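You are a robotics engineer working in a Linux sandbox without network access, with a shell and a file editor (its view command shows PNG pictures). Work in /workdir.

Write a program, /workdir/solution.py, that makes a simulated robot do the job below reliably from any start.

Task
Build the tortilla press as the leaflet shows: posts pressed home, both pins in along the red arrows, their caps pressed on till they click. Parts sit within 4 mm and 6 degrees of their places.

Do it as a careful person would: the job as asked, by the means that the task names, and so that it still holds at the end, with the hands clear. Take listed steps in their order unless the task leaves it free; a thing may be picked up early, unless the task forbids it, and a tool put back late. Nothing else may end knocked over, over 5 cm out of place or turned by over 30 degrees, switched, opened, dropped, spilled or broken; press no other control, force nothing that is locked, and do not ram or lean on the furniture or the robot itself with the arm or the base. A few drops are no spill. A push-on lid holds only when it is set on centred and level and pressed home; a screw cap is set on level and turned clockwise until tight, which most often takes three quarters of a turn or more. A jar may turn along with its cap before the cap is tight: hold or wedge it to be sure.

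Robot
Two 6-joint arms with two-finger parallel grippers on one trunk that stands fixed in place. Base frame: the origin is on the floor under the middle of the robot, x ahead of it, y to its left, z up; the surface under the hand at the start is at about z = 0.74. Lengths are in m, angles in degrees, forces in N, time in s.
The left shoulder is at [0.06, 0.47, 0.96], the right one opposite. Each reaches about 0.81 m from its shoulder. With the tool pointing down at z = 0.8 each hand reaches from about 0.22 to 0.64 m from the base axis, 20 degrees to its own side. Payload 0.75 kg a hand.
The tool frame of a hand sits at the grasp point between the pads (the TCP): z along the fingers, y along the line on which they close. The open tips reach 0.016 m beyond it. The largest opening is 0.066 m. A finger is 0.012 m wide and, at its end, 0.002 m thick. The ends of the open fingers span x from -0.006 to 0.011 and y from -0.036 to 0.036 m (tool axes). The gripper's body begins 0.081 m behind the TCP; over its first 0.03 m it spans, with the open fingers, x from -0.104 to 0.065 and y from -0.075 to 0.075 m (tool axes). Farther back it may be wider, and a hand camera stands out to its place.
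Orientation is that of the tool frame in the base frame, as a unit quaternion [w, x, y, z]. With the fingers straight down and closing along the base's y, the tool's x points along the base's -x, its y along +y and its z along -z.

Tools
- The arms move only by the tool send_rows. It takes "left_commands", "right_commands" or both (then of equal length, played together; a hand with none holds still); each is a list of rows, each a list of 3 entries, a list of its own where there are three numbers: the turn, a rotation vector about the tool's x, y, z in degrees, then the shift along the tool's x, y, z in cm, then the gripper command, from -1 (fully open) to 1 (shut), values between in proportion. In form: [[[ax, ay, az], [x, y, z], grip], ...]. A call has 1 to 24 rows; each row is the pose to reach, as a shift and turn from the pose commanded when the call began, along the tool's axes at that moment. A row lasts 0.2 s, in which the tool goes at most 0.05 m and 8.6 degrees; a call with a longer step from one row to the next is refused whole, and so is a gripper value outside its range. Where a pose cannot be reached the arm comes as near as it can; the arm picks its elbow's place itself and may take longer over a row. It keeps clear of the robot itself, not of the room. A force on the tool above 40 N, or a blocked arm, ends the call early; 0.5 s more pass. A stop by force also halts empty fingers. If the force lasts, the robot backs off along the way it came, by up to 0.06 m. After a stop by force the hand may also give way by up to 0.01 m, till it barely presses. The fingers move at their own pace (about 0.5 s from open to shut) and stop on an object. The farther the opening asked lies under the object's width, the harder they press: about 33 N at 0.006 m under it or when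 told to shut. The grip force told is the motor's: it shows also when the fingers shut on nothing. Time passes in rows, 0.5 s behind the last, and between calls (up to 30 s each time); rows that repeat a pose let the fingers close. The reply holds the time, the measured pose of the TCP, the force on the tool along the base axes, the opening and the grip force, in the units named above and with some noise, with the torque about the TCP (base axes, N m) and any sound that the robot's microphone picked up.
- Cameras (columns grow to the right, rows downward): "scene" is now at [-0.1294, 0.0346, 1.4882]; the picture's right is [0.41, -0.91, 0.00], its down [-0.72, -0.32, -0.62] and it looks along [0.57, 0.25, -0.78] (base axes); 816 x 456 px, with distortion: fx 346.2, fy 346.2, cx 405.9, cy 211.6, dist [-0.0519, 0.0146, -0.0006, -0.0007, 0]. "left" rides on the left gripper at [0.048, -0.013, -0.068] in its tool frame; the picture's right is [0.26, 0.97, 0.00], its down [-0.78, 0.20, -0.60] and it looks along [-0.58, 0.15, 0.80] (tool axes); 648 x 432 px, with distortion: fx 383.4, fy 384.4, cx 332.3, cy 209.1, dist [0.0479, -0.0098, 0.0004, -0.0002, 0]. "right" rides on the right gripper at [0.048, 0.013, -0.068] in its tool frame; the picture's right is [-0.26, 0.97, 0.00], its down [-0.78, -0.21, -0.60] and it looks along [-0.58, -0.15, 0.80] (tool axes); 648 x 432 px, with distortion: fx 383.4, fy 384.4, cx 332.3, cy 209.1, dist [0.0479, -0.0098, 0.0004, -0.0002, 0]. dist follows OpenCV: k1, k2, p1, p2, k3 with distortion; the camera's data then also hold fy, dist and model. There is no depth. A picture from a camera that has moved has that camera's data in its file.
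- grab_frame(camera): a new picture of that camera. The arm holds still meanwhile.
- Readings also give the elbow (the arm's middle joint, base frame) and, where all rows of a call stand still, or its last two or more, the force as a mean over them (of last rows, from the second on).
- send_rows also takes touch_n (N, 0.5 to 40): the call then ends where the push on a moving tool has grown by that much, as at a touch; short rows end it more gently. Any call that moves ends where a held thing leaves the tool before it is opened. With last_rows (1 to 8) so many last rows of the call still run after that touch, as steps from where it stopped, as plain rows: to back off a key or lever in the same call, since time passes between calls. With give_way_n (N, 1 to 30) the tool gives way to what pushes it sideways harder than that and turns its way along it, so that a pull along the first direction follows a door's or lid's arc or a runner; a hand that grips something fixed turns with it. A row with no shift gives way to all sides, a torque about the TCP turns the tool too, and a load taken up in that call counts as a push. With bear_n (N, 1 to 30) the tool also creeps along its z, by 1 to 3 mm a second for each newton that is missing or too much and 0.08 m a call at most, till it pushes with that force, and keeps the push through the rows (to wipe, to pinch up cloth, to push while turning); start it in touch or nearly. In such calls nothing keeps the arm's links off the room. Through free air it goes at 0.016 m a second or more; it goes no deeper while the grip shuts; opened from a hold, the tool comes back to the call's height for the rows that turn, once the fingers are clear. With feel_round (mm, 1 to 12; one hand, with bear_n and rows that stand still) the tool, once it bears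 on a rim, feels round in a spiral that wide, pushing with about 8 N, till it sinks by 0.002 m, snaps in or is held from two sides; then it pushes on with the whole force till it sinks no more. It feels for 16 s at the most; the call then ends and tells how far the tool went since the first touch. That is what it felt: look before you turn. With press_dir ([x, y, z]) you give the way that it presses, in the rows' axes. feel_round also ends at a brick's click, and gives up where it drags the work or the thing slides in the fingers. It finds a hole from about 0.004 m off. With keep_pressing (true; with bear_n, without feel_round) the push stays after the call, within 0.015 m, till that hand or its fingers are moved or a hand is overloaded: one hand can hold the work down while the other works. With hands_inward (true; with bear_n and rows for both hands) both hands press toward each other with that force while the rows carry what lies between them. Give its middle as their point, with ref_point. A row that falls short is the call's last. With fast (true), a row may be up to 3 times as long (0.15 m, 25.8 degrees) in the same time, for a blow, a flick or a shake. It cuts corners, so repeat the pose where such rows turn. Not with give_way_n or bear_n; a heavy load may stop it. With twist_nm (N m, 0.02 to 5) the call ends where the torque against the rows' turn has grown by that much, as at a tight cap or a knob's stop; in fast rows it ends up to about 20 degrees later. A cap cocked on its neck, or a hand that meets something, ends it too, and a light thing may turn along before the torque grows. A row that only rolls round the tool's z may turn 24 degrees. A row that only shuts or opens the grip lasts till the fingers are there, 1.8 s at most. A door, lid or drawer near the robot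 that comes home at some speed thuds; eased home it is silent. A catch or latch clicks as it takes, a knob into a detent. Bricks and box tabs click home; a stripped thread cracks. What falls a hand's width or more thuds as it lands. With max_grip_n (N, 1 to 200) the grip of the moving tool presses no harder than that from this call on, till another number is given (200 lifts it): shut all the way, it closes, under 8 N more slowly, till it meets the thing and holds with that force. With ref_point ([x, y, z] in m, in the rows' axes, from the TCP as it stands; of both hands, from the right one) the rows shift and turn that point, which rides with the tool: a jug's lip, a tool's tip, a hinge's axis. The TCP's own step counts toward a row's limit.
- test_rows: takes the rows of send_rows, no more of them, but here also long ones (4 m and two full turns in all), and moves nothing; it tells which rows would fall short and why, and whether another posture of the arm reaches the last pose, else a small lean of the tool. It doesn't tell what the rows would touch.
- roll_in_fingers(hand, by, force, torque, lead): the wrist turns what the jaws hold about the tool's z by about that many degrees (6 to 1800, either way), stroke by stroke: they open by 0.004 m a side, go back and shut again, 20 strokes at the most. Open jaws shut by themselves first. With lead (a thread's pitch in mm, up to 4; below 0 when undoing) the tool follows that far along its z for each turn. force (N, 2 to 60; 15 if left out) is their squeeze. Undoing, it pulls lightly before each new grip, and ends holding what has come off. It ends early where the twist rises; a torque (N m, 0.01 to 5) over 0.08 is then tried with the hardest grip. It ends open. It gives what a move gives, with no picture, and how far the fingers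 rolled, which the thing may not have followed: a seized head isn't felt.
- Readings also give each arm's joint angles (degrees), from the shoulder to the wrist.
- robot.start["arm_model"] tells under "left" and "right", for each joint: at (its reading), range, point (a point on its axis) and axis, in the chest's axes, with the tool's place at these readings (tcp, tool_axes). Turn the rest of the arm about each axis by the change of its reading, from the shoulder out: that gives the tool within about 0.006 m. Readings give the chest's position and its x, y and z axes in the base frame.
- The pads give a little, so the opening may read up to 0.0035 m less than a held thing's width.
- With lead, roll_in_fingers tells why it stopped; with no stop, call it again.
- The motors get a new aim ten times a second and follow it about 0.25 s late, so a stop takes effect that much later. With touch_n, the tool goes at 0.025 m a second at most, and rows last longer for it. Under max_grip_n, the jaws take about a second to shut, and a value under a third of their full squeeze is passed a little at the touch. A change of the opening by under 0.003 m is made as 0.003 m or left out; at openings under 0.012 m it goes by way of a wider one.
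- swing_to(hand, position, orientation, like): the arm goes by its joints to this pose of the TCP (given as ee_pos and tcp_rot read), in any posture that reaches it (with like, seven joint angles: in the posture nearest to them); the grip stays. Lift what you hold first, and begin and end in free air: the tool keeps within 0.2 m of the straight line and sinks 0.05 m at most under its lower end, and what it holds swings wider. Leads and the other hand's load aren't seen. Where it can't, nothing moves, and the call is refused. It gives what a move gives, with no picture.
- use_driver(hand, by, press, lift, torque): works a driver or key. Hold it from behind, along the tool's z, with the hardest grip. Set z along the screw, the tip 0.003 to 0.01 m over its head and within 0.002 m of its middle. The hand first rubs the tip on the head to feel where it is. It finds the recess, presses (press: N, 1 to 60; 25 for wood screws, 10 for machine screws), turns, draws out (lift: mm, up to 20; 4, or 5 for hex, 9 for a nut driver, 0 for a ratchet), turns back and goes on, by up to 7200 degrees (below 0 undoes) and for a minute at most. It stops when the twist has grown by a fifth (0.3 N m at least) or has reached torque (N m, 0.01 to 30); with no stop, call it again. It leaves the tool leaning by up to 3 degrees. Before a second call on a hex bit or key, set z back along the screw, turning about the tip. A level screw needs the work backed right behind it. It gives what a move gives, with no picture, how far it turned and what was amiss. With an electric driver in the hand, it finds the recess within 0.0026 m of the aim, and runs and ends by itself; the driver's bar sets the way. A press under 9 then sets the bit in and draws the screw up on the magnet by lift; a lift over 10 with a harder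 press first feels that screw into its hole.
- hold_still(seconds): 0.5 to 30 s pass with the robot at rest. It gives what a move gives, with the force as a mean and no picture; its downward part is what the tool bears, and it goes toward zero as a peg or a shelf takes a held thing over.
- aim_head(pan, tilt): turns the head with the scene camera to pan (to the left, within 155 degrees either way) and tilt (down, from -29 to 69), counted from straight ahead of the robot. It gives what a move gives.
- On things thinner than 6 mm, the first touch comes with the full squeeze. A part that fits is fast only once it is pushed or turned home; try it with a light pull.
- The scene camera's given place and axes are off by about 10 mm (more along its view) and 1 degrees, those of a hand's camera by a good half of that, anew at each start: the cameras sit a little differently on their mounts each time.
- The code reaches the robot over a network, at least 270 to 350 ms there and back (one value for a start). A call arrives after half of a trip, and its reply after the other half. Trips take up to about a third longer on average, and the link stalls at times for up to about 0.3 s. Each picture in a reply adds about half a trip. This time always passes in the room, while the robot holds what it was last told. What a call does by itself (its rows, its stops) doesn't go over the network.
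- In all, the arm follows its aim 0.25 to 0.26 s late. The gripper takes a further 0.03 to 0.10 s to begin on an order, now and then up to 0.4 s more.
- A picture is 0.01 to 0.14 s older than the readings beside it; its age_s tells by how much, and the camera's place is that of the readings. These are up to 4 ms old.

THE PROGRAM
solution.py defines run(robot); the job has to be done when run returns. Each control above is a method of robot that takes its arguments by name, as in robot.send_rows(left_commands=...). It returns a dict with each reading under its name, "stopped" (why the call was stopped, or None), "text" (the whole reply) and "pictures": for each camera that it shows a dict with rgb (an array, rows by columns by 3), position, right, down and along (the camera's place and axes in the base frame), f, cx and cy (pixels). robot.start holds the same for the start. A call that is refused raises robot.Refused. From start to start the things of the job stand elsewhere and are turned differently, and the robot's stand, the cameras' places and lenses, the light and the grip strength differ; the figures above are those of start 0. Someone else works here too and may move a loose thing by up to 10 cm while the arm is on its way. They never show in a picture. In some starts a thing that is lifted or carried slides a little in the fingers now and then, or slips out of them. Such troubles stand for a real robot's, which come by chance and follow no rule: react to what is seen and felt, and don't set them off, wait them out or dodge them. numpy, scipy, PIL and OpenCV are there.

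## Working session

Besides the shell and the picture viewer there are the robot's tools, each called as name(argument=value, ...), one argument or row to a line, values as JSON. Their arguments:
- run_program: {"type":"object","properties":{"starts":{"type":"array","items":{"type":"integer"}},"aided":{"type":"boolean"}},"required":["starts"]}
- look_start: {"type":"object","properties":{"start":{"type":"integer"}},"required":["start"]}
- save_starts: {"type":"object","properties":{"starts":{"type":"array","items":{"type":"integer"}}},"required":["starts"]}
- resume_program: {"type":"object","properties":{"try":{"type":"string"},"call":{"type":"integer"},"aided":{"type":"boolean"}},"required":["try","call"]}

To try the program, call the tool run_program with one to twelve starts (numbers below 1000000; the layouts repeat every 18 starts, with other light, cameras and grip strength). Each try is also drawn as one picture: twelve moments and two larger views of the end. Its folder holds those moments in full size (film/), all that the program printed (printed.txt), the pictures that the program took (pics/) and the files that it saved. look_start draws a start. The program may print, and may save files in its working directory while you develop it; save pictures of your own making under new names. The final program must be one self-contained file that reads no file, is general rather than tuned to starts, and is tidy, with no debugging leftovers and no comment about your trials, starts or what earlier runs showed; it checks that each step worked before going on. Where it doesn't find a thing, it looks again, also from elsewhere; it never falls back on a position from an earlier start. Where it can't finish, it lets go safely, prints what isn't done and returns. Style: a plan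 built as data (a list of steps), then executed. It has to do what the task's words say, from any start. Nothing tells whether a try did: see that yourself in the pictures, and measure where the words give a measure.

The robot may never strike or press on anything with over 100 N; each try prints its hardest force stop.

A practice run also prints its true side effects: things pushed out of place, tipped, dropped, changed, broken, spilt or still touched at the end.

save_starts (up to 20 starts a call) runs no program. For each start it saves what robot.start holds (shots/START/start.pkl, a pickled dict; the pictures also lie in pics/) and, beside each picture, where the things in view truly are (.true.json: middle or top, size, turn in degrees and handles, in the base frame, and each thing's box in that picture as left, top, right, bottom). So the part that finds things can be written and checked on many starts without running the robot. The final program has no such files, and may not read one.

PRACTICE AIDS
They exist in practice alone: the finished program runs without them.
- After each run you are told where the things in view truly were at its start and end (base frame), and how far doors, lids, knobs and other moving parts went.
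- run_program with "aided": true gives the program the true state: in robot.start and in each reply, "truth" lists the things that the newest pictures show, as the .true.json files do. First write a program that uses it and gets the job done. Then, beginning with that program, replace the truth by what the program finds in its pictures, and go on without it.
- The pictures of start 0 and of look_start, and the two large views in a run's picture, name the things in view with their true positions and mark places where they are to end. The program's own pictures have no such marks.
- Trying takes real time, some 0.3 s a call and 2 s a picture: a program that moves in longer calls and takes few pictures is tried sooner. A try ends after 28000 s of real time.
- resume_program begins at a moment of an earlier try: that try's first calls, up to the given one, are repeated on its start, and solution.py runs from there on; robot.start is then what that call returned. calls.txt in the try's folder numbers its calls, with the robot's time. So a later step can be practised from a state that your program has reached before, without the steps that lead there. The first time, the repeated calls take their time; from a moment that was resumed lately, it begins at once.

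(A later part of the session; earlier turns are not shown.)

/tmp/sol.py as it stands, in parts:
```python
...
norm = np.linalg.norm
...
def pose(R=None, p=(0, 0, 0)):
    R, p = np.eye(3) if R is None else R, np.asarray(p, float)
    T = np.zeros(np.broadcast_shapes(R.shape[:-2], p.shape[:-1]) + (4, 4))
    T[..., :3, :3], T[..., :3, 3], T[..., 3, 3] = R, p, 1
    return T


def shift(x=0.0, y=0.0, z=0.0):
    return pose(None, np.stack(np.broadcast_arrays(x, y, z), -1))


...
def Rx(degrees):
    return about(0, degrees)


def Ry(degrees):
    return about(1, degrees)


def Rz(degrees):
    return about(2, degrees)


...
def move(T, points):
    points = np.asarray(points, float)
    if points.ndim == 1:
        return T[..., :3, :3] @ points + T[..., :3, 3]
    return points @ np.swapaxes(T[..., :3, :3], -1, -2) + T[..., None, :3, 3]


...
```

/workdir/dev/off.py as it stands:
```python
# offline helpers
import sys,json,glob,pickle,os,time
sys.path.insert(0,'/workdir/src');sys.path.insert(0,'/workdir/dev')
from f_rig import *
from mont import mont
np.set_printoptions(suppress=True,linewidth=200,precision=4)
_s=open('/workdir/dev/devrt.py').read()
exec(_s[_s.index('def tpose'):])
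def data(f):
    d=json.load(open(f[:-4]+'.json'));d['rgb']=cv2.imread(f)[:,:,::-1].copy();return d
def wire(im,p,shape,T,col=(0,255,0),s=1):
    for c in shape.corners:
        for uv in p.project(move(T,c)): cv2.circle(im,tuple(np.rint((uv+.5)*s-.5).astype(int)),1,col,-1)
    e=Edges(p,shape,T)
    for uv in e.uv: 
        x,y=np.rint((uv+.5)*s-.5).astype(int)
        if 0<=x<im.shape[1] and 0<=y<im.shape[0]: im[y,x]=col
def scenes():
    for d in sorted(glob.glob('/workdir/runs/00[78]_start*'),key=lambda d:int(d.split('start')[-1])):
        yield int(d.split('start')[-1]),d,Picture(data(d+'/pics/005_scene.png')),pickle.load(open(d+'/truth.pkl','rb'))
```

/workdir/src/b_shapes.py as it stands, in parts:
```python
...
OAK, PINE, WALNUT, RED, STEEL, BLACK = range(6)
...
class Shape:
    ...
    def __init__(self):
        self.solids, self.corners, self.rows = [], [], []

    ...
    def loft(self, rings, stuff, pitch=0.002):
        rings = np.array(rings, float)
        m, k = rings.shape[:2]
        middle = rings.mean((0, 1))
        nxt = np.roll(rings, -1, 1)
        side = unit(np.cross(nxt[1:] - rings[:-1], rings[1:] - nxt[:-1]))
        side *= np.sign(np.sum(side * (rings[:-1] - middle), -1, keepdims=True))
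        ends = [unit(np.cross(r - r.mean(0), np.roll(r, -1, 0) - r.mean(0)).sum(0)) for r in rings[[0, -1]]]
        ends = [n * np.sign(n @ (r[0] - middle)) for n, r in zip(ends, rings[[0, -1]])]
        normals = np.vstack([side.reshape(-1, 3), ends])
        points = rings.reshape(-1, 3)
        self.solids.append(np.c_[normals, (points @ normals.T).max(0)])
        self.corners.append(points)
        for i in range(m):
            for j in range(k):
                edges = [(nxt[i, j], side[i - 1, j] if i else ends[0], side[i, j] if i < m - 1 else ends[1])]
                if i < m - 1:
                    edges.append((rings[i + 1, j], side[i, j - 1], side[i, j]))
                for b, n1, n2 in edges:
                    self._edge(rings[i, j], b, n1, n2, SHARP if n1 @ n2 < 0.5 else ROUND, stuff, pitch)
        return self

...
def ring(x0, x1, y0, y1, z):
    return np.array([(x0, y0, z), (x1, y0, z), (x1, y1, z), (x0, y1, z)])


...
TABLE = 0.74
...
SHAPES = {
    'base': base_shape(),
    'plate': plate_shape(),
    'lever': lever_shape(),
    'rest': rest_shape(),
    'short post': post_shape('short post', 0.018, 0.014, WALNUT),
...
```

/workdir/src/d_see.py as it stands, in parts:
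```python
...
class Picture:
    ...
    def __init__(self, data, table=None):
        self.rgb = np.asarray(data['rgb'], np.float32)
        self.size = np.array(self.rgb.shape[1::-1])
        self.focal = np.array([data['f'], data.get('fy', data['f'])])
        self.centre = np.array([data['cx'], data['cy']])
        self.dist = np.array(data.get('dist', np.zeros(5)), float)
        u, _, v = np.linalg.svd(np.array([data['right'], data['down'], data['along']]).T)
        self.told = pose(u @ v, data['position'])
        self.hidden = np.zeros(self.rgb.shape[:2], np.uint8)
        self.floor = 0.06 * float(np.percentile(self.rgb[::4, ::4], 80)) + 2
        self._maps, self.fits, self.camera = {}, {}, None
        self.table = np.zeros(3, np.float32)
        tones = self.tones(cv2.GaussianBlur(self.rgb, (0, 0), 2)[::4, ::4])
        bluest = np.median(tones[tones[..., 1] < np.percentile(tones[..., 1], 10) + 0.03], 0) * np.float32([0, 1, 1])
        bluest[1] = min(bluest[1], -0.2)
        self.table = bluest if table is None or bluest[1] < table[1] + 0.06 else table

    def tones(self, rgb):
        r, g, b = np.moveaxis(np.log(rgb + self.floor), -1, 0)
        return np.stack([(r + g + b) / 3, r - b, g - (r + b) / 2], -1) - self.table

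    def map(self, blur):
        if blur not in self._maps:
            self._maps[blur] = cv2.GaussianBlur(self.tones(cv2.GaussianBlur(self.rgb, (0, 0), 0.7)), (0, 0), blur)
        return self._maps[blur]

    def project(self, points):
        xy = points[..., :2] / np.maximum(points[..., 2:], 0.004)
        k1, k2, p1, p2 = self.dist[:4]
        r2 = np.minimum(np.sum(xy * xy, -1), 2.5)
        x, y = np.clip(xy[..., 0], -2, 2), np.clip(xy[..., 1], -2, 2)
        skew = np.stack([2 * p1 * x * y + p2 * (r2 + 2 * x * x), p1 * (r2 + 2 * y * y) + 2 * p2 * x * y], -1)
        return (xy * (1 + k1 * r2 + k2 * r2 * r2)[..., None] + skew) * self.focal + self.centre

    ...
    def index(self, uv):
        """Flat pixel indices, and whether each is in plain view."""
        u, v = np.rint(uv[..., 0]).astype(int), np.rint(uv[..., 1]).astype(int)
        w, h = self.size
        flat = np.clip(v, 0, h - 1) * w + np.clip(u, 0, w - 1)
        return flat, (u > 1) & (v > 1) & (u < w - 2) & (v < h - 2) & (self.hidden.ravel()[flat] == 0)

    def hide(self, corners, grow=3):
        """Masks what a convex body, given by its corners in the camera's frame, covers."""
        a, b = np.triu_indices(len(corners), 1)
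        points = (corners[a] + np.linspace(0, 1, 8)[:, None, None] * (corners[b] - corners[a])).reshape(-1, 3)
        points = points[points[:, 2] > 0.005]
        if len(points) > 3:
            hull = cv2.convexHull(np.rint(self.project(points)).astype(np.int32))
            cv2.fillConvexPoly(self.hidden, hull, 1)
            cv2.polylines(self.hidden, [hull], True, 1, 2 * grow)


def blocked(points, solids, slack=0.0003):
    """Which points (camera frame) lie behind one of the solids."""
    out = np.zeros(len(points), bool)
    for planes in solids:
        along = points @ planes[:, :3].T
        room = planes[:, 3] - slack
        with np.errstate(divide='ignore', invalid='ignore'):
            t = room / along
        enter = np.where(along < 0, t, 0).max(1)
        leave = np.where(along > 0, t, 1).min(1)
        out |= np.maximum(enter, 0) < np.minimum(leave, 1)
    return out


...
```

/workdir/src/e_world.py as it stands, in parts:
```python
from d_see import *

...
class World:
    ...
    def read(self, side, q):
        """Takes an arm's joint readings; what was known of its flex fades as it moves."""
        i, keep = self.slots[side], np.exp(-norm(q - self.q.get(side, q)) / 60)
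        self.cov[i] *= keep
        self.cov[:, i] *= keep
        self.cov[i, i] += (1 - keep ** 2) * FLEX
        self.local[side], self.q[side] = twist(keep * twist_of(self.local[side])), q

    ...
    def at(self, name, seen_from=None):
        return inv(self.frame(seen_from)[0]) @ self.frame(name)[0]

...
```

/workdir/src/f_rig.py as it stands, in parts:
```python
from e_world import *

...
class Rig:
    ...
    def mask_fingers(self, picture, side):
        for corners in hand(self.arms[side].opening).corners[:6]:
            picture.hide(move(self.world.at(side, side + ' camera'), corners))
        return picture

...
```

View /tmp/m1.png

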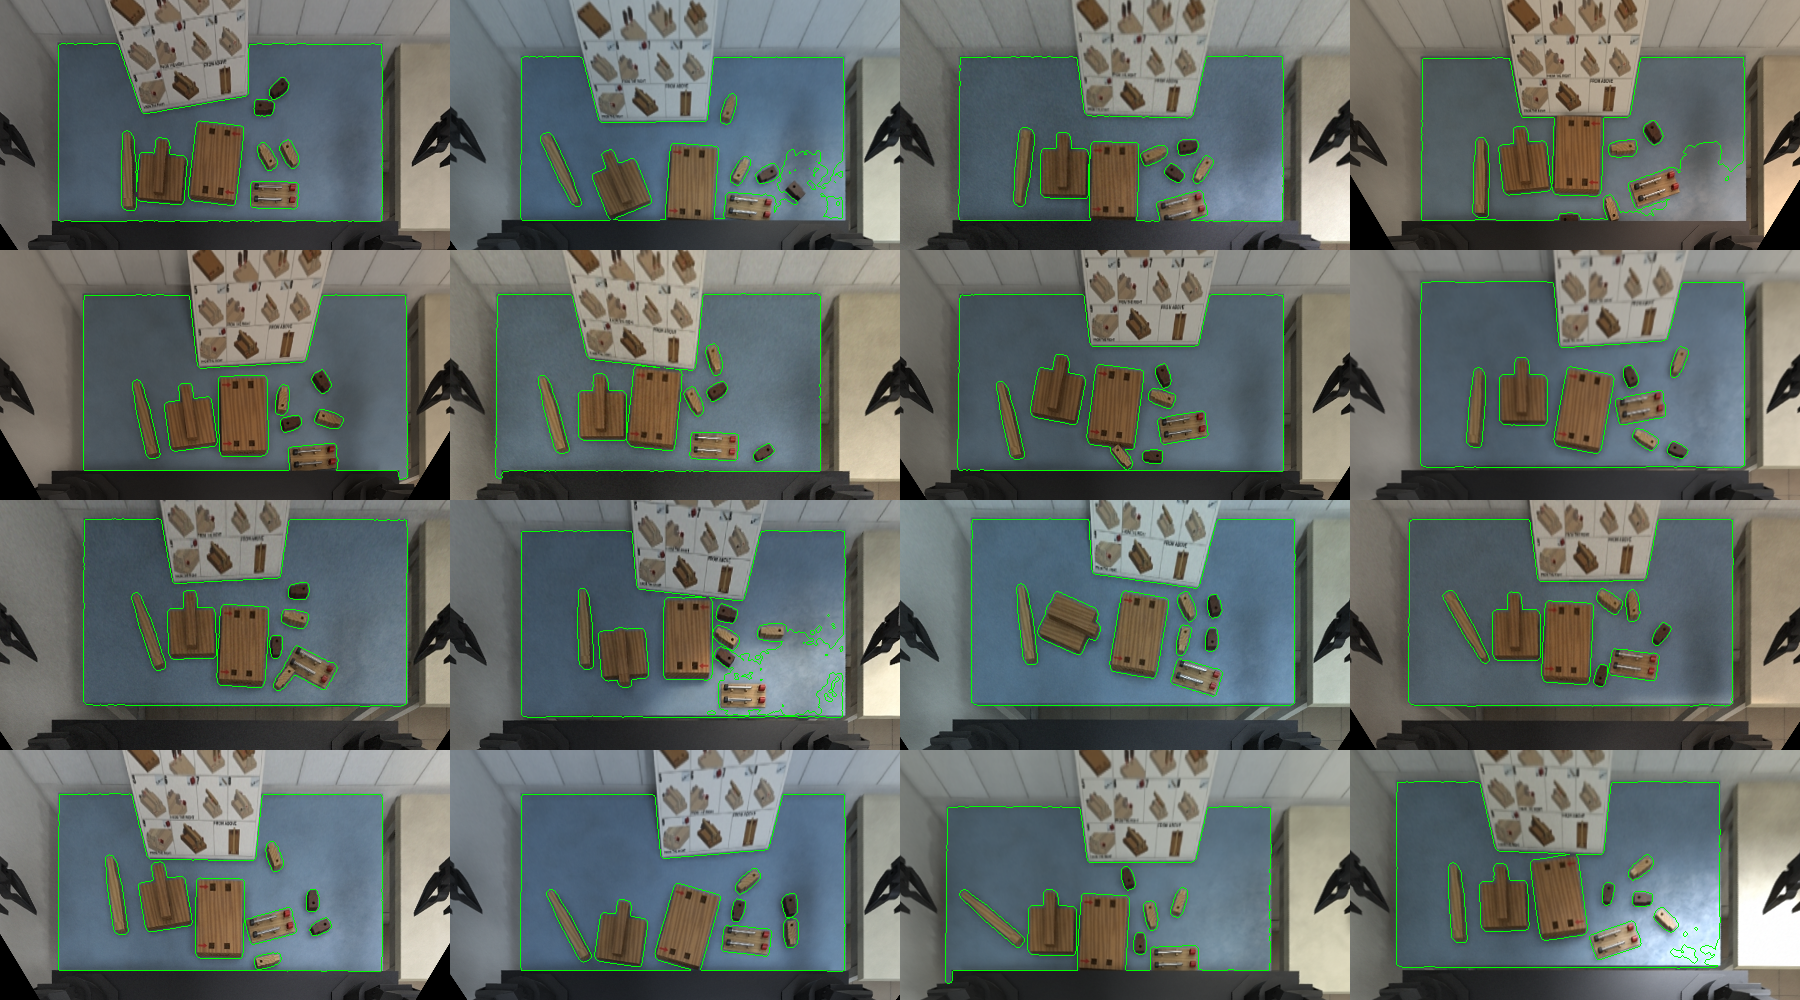

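```bash
cd /workdir && python3 - <<'E'
s=open('src/b_shapes.py').read()
s=s.replace("self.solids, self.corners, self.rows = [], [], []","self.solids, self.corners, self.stuffs, self.rows = [], [], [], []")
s=s.replace("        self.corners.append(points)\n","        self.corners.append(points)\n        self.stuffs.append(stuff)\n")
open('src/b_shapes.py','w').write(s)
s=open('src/d_see.py').read()
s=s.replace('''        bluest = np.median(tones[tones[..., 1] < np.percentile(tones[..., 1], 10) + 0.03], 0) * np.float32([0, 1, 1])
''','''        bluest = np.median(tones[tones[..., 1] < np.percentile(tones[..., 1], 10) + 0.03], 0)
''')
old=s[s.index("    def hide(self"):s.index("def blocked")]
s=s.replace(old,'''    def paint(self, canvas, corners, value, grow=3):
        """Fills what a convex body, given by its corners in the camera's frame, covers."""
        if corners[:, 2].min() <= 0.005:
            a, b = np.triu_indices(len(corners), 1)
            corners = (corners[a] + np.linspace(0, 1, 30)[:, None, None] * (corners[b] - corners[a])).reshape(-1, 3)
        else:
            corners = np.linspace(corners, np.roll(corners, 1, 0), 6).reshape(-1, 3)
        corners = corners[corners[:, 2] > 0.005]
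        if len(corners) > 3:
            hull = cv2.convexHull(np.rint(self.project(corners)).astype(np.int32))
            cv2.fillConvexPoly(canvas, hull, value)
            cv2.polylines(canvas, [hull], True, value, 2 * grow)


''')
open('src/d_see.py','w').write(s)
s=open('src/f_rig.py').read()
s=s.replace("picture.hide(move(self.world.at(side, side + ' camera'), corners))","picture.paint(picture.hidden, move(self.world.at(side, side + ' camera'), corners), 1)")
open('src/f_rig.py','w').write(s)
E
cat > src/e_find.py <<'E'
from d_see import *

# ---------------------------------------------------------------- finding things by their colour

BLUE, UNKNOWN = 6, 7
PITCH = 0.003
MAP_X, MAP_Y = np.meshgrid(np.arange(0.12, 1.1, PITCH), np.arange(-0.85, 0.85, PITCH), indexing='ij')
# Brightness and hues of oak, pine, walnut, red, steel or paper, black and the table, and their spreads.
LOOKS = np.array([[-0.2, 0.93, 0.025], [0.05, 0.78, 0.04], [-0.5, 0.68, -0.07], [-0.2, 1.1, -0.37], [0.3, 0.34, 0],
                  [-0.8, 0.3, 0], [0, 0.03, 0]], np.float32)
LOOKS_SPREAD = np.array([[0.5, 0.17, 0.04], [0.5, 0.15, 0.04], [0.45, 0.2, 0.04], [0.5, 0.3, 0.12], [0.4, 0.11, 0.04],
                         [0.35, 0.14, 0.04], [0.5, 0.11, 0.04]], np.float32)


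def materials(picture):
    """For each pixel, how likely it shows each material; the two light woods count as one."""
    d = np.sum(((picture.map(0.5)[:, :, None] - LOOKS) / LOOKS_SPREAD) ** 2, -1)
    p = np.exp(-0.5 * (d - d.min(-1, keepdims=True)))
    p /= p.sum(-1, keepdims=True)
    p[..., OAK] = p[..., PINE] = p[..., OAK] + p[..., PINE]
    return p


def from_above(picture, view, image, height):
    """An image of the picture's size as a map of the level plane at that height; zero where it is not seen."""
    points = move(view, np.stack([MAP_X, MAP_Y, np.full_like(MAP_X, height)], -1).astype(np.float32))
    uv = picture.project(points).astype(np.float32)
    ahead = norm(points[..., :2], axis=-1) < 1.55 * points[..., 2]
    return cv2.remap(image.astype(np.float32), uv[..., 0], uv[..., 1], cv2.INTER_LINEAR) * ahead


def stencil(polygons, radius):
    """Convex outlines, in m round the middle, drawn at the map's pitch."""
    half = int(radius / PITCH) + 7
    fine = np.zeros((6 * half + 3,) * 2, np.uint8)
    for points in polygons:
        cv2.fillConvexPoly(fine, cv2.convexHull(np.rint(3 * (points[:, 1::-1] / PITCH + half) + 1).astype(np.int32)), 1)
    return cv2.resize(fine.astype(np.float32), (2 * half + 1,) * 2, interpolation=cv2.INTER_AREA)


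def matched(image, kernel):
    return cv2.filter2D(image, -1, kernel, borderType=cv2.BORDER_CONSTANT)


def table_top(picture, view):
    """The least and greatest x and y of the table's top, as far as it shows."""
    blue = cv2.erode((from_above(picture, view, materials(picture)[..., BLUE], TABLE) > 0.7).astype(np.uint8), np.ones((5, 5)))
    _, labels, stats, _ = cv2.connectedComponentsWithStats(blue)
    top = np.isin(labels, 1 + np.flatnonzero(stats[1:, cv2.CC_STAT_AREA] > 0.25 * stats[1:, cv2.CC_STAT_AREA].max()))
    x, y = MAP_X[top.sum(1) > 0.2 / PITCH, 0], MAP_Y[0, top.sum(0) > 0.15 / PITCH]
    return np.array([[x.min() + 0.01, y.min()], [x.max(), y.max()]])


def leaflet_foot(picture, view, table):
    """The pose of the line on which the leaflet stands, or None."""
    paper = from_above(picture, view, materials(picture)[..., STEEL], TABLE)
    paper = (2 * paper - 1) * (MAP_X < table[1, 0]) * (MAP_Y > table[0, 1]) * (MAP_Y < table[1, 1])
    found = []
    for yaw in range(-30, 31, 3):
        sheet = stencil([move(Rz(yaw), ring(0, 0.1, -0.21, 0.21, 0))], 0.26)
        round_it = stencil([move(Rz(yaw), ring(-0.03, 0.03, -0.24, 0.24, 0))], 0.26)
        weights = np.where(sheet > 0, sheet * (0.25 + round_it), -round_it)
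        score = matched(paper, weights / abs(weights).sum())
        i = score.argmax()
        found.append((score.flat[i], yaw, MAP_X.flat[i], MAP_Y.flat[i]))
    score, yaw, x, y = max(found)
    return shift(x, y, TABLE) @ Rz(yaw) if score > 0.35 else None


def lying(kind, turned):
    """A part turned so, on a surface at the origin."""
    points = move(turned, SHAPES[kind].points)
    return pose(None, -np.r_[(points.min(0) + points.max(0))[:2] / 2, points[:, 2].min()]) @ turned


POST_RESTS = [Ry(-90), Rx(90), Rx(180), Rx(0)]
RESTS = {kind: [lying(kind, turned) for turned in ways] for kind, ways in {
    'base': [Rx(0)], 'plate': [Rx(0)], 'rest': [Rx(0)], 'lever': [Rx(0), Ry(90)], 'short post': POST_RESTS,
    'tall post': POST_RESTS, 'pin': [Ry(3.7)], 'cap': [Rx(0), Ry(-90), Ry(90)]}.items()}


def sightings(picture, view, explained, allowed, kind, rest, height, count):
    """Places where a part, lying so at that height, would account for colours that nothing known does.

    Gives pairs of a score, up to 1, and the pose of the spot under the part."""
    shape, colours = SHAPES[kind], materials(picture)
    expected = np.take_along_axis(colours, np.minimum(explained, BLUE)[..., None].astype(int), -1)[..., 0]
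    solids = [(move(rest, corners), stuff) for corners, stuff in zip(shape.corners, shape.stuffs)]
    maps = {}
    for stuff in set(shape.stuffs):
        level = np.mean([corners[:, 2].max() for corners, s in solids if s == stuff][0]) * 0.6
        gain = (colours[..., stuff] - np.where(explained == BLUE, 1 - colours[..., stuff], expected)) * (explained != UNKNOWN)
        maps[stuff] = from_above(picture, view, gain, height + level) * allowed
    yaws = np.arange(0, 360, 5 if shape.radius > 0.08 else 10 if shape.radius > 0.02 else 30)
    found = []
    for yaw in yaws:
        score = area = 0
        for stuff, gain in maps.items():
            inside = stencil([move(Rz(yaw), corners) for corners, s in solids if s == stuff], shape.radius)
            fringe = cv2.dilate(inside, np.ones((9, 9))) - cv2.dilate(inside, np.ones((3, 3)))
            score = score + matched(gain, inside) - 0.4 * matched(np.maximum(gain, 0), fringe)
            area += inside.sum()
        i = score.argmax()
        found.append((float(score.flat[i] / area), shift(MAP_X.flat[i], MAP_Y.flat[i], height) @ Rz(yaw)))
    scores = np.array([score for score, _ in found])
    peaks = np.flatnonzero((scores >= np.roll(scores, 1)) & (scores >= np.roll(scores, -1)) & (scores > 0.15))
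    return [found[i] for i in peaks[np.argsort(-scores[peaks])][:count]]
E
git init -q . 2>/dev/null; git mv -k src/e_world.py src/e_world.py 2>/dev/null; mv src/f_rig.py src/g_rig.py; mv src/e_world.py src/f_world.py; sed -i 's/^from d_see import \*/from e_find import */' src/f_world.py; sed -i 's/^from e_world import \*/from f_world import */' src/g_rig.py; sed -i 's/from f_rig import/from g_rig import/' dev/off.py; rm -rf .git; ls src
```

```text
a_geo.py
b_shapes.py
c_arms.py
d_see.py
e_find.py
f_world.py
g_rig.py
```

```bash
cd /workdir/runs && grep -c True 00[78]*/log.txt | tr '\n' ' '; echo; grep False 00[78]*/log.txt | cut -c1-150 | head -50; grep -h -E '^#(7|9|11|14|16|18) ' 007_start21/log.txt | grep -v unseen| cut -c1-130
```

```text
007_start18/log.txt:49 007_start19/log.txt:38 007_start20/log.txt:48 007_start21/log.txt:46 007_start22/log.txt:45 007_start23/log.txt:44 007_start24/log.txt:43 007_start25/log.txt:47 007_start26/log.txt:45 008_start27/log.txt:62 008_start28/log.txt:54 008_start29/log.txt:41 008_start30/log.txt:56 008_start31/log.txt:42 008_start32/log.txt:44 008_start33/log.txt:43 008_start34/log.txt:39 008_start35/log.txt:42 
007_start26/log.txt:#5 scene tall post 2: False seen 44 share 0.11 surp 0.0 moved [-0.  -0.4  0.4  0.   0.  -0. ]
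007_start26/log.txt:#7 left  tall post 2: False seen 108 share 0.13 surp 2.0 moved [-0.1 -1.7 -4.2  0.1 -0.   0. ]
007_start26/log.txt:#10 left  tall post 2: False seen 36 share 0.10 surp 0.8 moved [ 0.  -0.9 -2.6  0.1  0.  -0. ]
007_start26/log.txt:#15 right tall post 2: False seen 68 share 0.03 surp 0.4 moved [ 0.   1.9  0.  -0.3  0.  -0. ]
007_start26/log.txt:#19 right tall post 2: False seen 136 share 0.10 surp 2.0 moved [ 0.   3.8 -1.8 -0.8  0.   0. ]
008_start28/log.txt:#31 right rest: False seen 172 share 0.13 surp 0.5 moved [-0.3 -0.2 -0.6 -0.1  0.1  0.1]
008_start28/log.txt:#31 right pin 1: False seen 127 share 0.46 surp 8.1 moved [-0.  -0.5 -1.  -0.1 -0.9  0.5]
008_start28/log.txt:#31 right pin 2: False seen 234 share 0.20 surp 1.4 moved [ 0.3 -0.9 -0.6 -0.1  0.1 -0.1]
008_start34/log.txt:#11 left  plate: False seen 247 share 0.97 surp 41.5 moved [-3.5  1.2  3.8  0.2  0.4  0.1]
#7 left  base: True seen 453 share 0.83 surp 5.1 moved [-9.2  4.9 -5.1 -1.1 -1.  -1.4]
#7 left  plate: True seen 53 share 1.00 surp 0.7 moved [ 0.5 -0.2  0.5 -0.  -0.  -0.1]
#7 left  pin 1: True seen 40 share 0.91 surp 1.2 moved [-0.5 -0.3 -1.3  0.1  0.2 -0. ]
#7 left  pin 2: True seen 41 share 0.86 surp 0.2 moved [-0.1 -0.1 -0.3  0.   0.1 -0.1]
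#7 left  short post 1: True seen 66 share 0.90 surp 2.7 moved [ 1.5 -0.7 -0.7  0.   0.   0.1]
#7 left  short post 2: True seen 56 share 0.87 surp 0.9 moved [-0.9  0.2  0.2  0.1 -0.   0.1]
#7 left  tall post 1: True seen 52 share 0.97 surp 0.2 moved [ 0.   0.   0.3 -0.  -0.1 -0. ]
#7 left  tall post 2: True seen 53 share 0.93 surp 0.5 moved [-0.1 -0.5 -0.2  0.  -0.   0. ]
#7 left  cap 1: True seen 17 share 0.87 surp 0.6 moved [-0.2 -0.2 -0.5  0.   0.   0. ]
#7 left  cap 2: True seen 17 share 0.97 surp 0.5 moved [-0.3 -0.4 -0.4  0.   0.   0. ]
#7 left  rest: True seen 77 share 0.94 surp 2.9 moved [-0.5 -1.   0.2  0.  -0.2  0. ]
#9 left  base: True seen 384 share 0.84 surp 10.6 moved [-1.1 -4.   6.8 -0.6  0.   0.4]
#9 left  plate: True seen 39 share 0.99 surp 1.8 moved [ 0.2  0.8  0.4  0.2 -0.1 -0.1]
#9 left  short post 2: True seen 65 share 0.93 surp 0.4 moved [0.2 0.6 0.3 0.1 0.  0. ]
#9 left  tall post 2: True seen 46 share 1.00 surp 0.1 moved [ 0.  -0.1  0.1 -0.1  0.1 -0. ]
#9 left  cap 1: True seen 17 share 0.96 surp 0.1 moved [ 0.  -0.1  0.2 -0.  -0.  -0.4]
#9 left  rest: True seen 48 share 0.97 surp 0.1 moved [ 0.1  0.1 -0.1 -0.  -0.  -0.1]
#11 left  base: True seen 354 share 0.91 surp 4.0 moved [-0.  -1.8  1.1 -0.4  0.7  0.1]
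#11 left  plate: True seen 384 share 0.96 surp 6.8 moved [-1.3  0.2  1.5 -0.   0.4 -0. ]
#11 left  lever: True seen 35 share 0.80 surp 0.2 moved [ 0.   0.2  0.1  0.1  0.1 -0.1]
#14 right base: True seen 489 share 0.96 surp 14.3 moved [19.9 17.2 -1.5  1.2 -0.9  5.8]
#14 right plate: True seen 158 share 0.72 surp 7.6 moved [ 0.7  0.6 -1.8 -0.2 -0.4  0.3]
#14 right lever: True seen 94 share 0.97 surp 1.1 moved [-0.1 -0.  -0.7 -0.1 -0.1  0.2]
#14 right short post 1: True seen 27 share 0.72 surp 2.0 moved [-0.3  0.7 -0.3  0.1  0.  -0.1]
#14 right tall post 1: True seen 63 share 0.93 surp 4.5 moved [-0.9 -1.1  0.1  0.3 -0.1  0.4]
#16 right base: True seen 313 share 0.88 surp 21.7 moved [11.9  5.4  5.6  1.1 -1.   1.6]
#16 right plate: True seen 17 share 0.99 surp 1.8 moved [ 0.1 -0.7 -0.6 -0.2  0.  -0.1]
#16 right tall post 2: True seen 67 share 0.98 surp 0.9 moved [ 0.2 -0.1 -0.7 -0.1 -0.1 -0.1]
#18 right base: True seen 230 share 0.80 surp 7.7 moved [ 3.7  0.2  1.8  0.4 -0.4  0.3]
#18 right pin 1: True seen 124 share 0.75 surp 5.7 moved [-0.8  1.3  0.8 -0.  -0.2  0.3]
#18 right pin 2: True seen 215 share 0.84 surp 3.9 moved [-1.   0.8  0.6 -0.  -0.2  0.2]
#18 right tall post 1: True seen 100 share 0.92 surp 4.8 moved [ 1.1  0.9 -0.3 -0.1  0.1 -0.1]
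#18 right tall post 2: True seen 150 share 0.98 surp 2.6 moved [-0.6  0.3 -0.1  0.2 -0.3  0.1]
#18 right rest: True seen 226 share 0.97 surp 5.2 moved [-1.6  0.4 -0.4 -0.   0.1  0. ]
```

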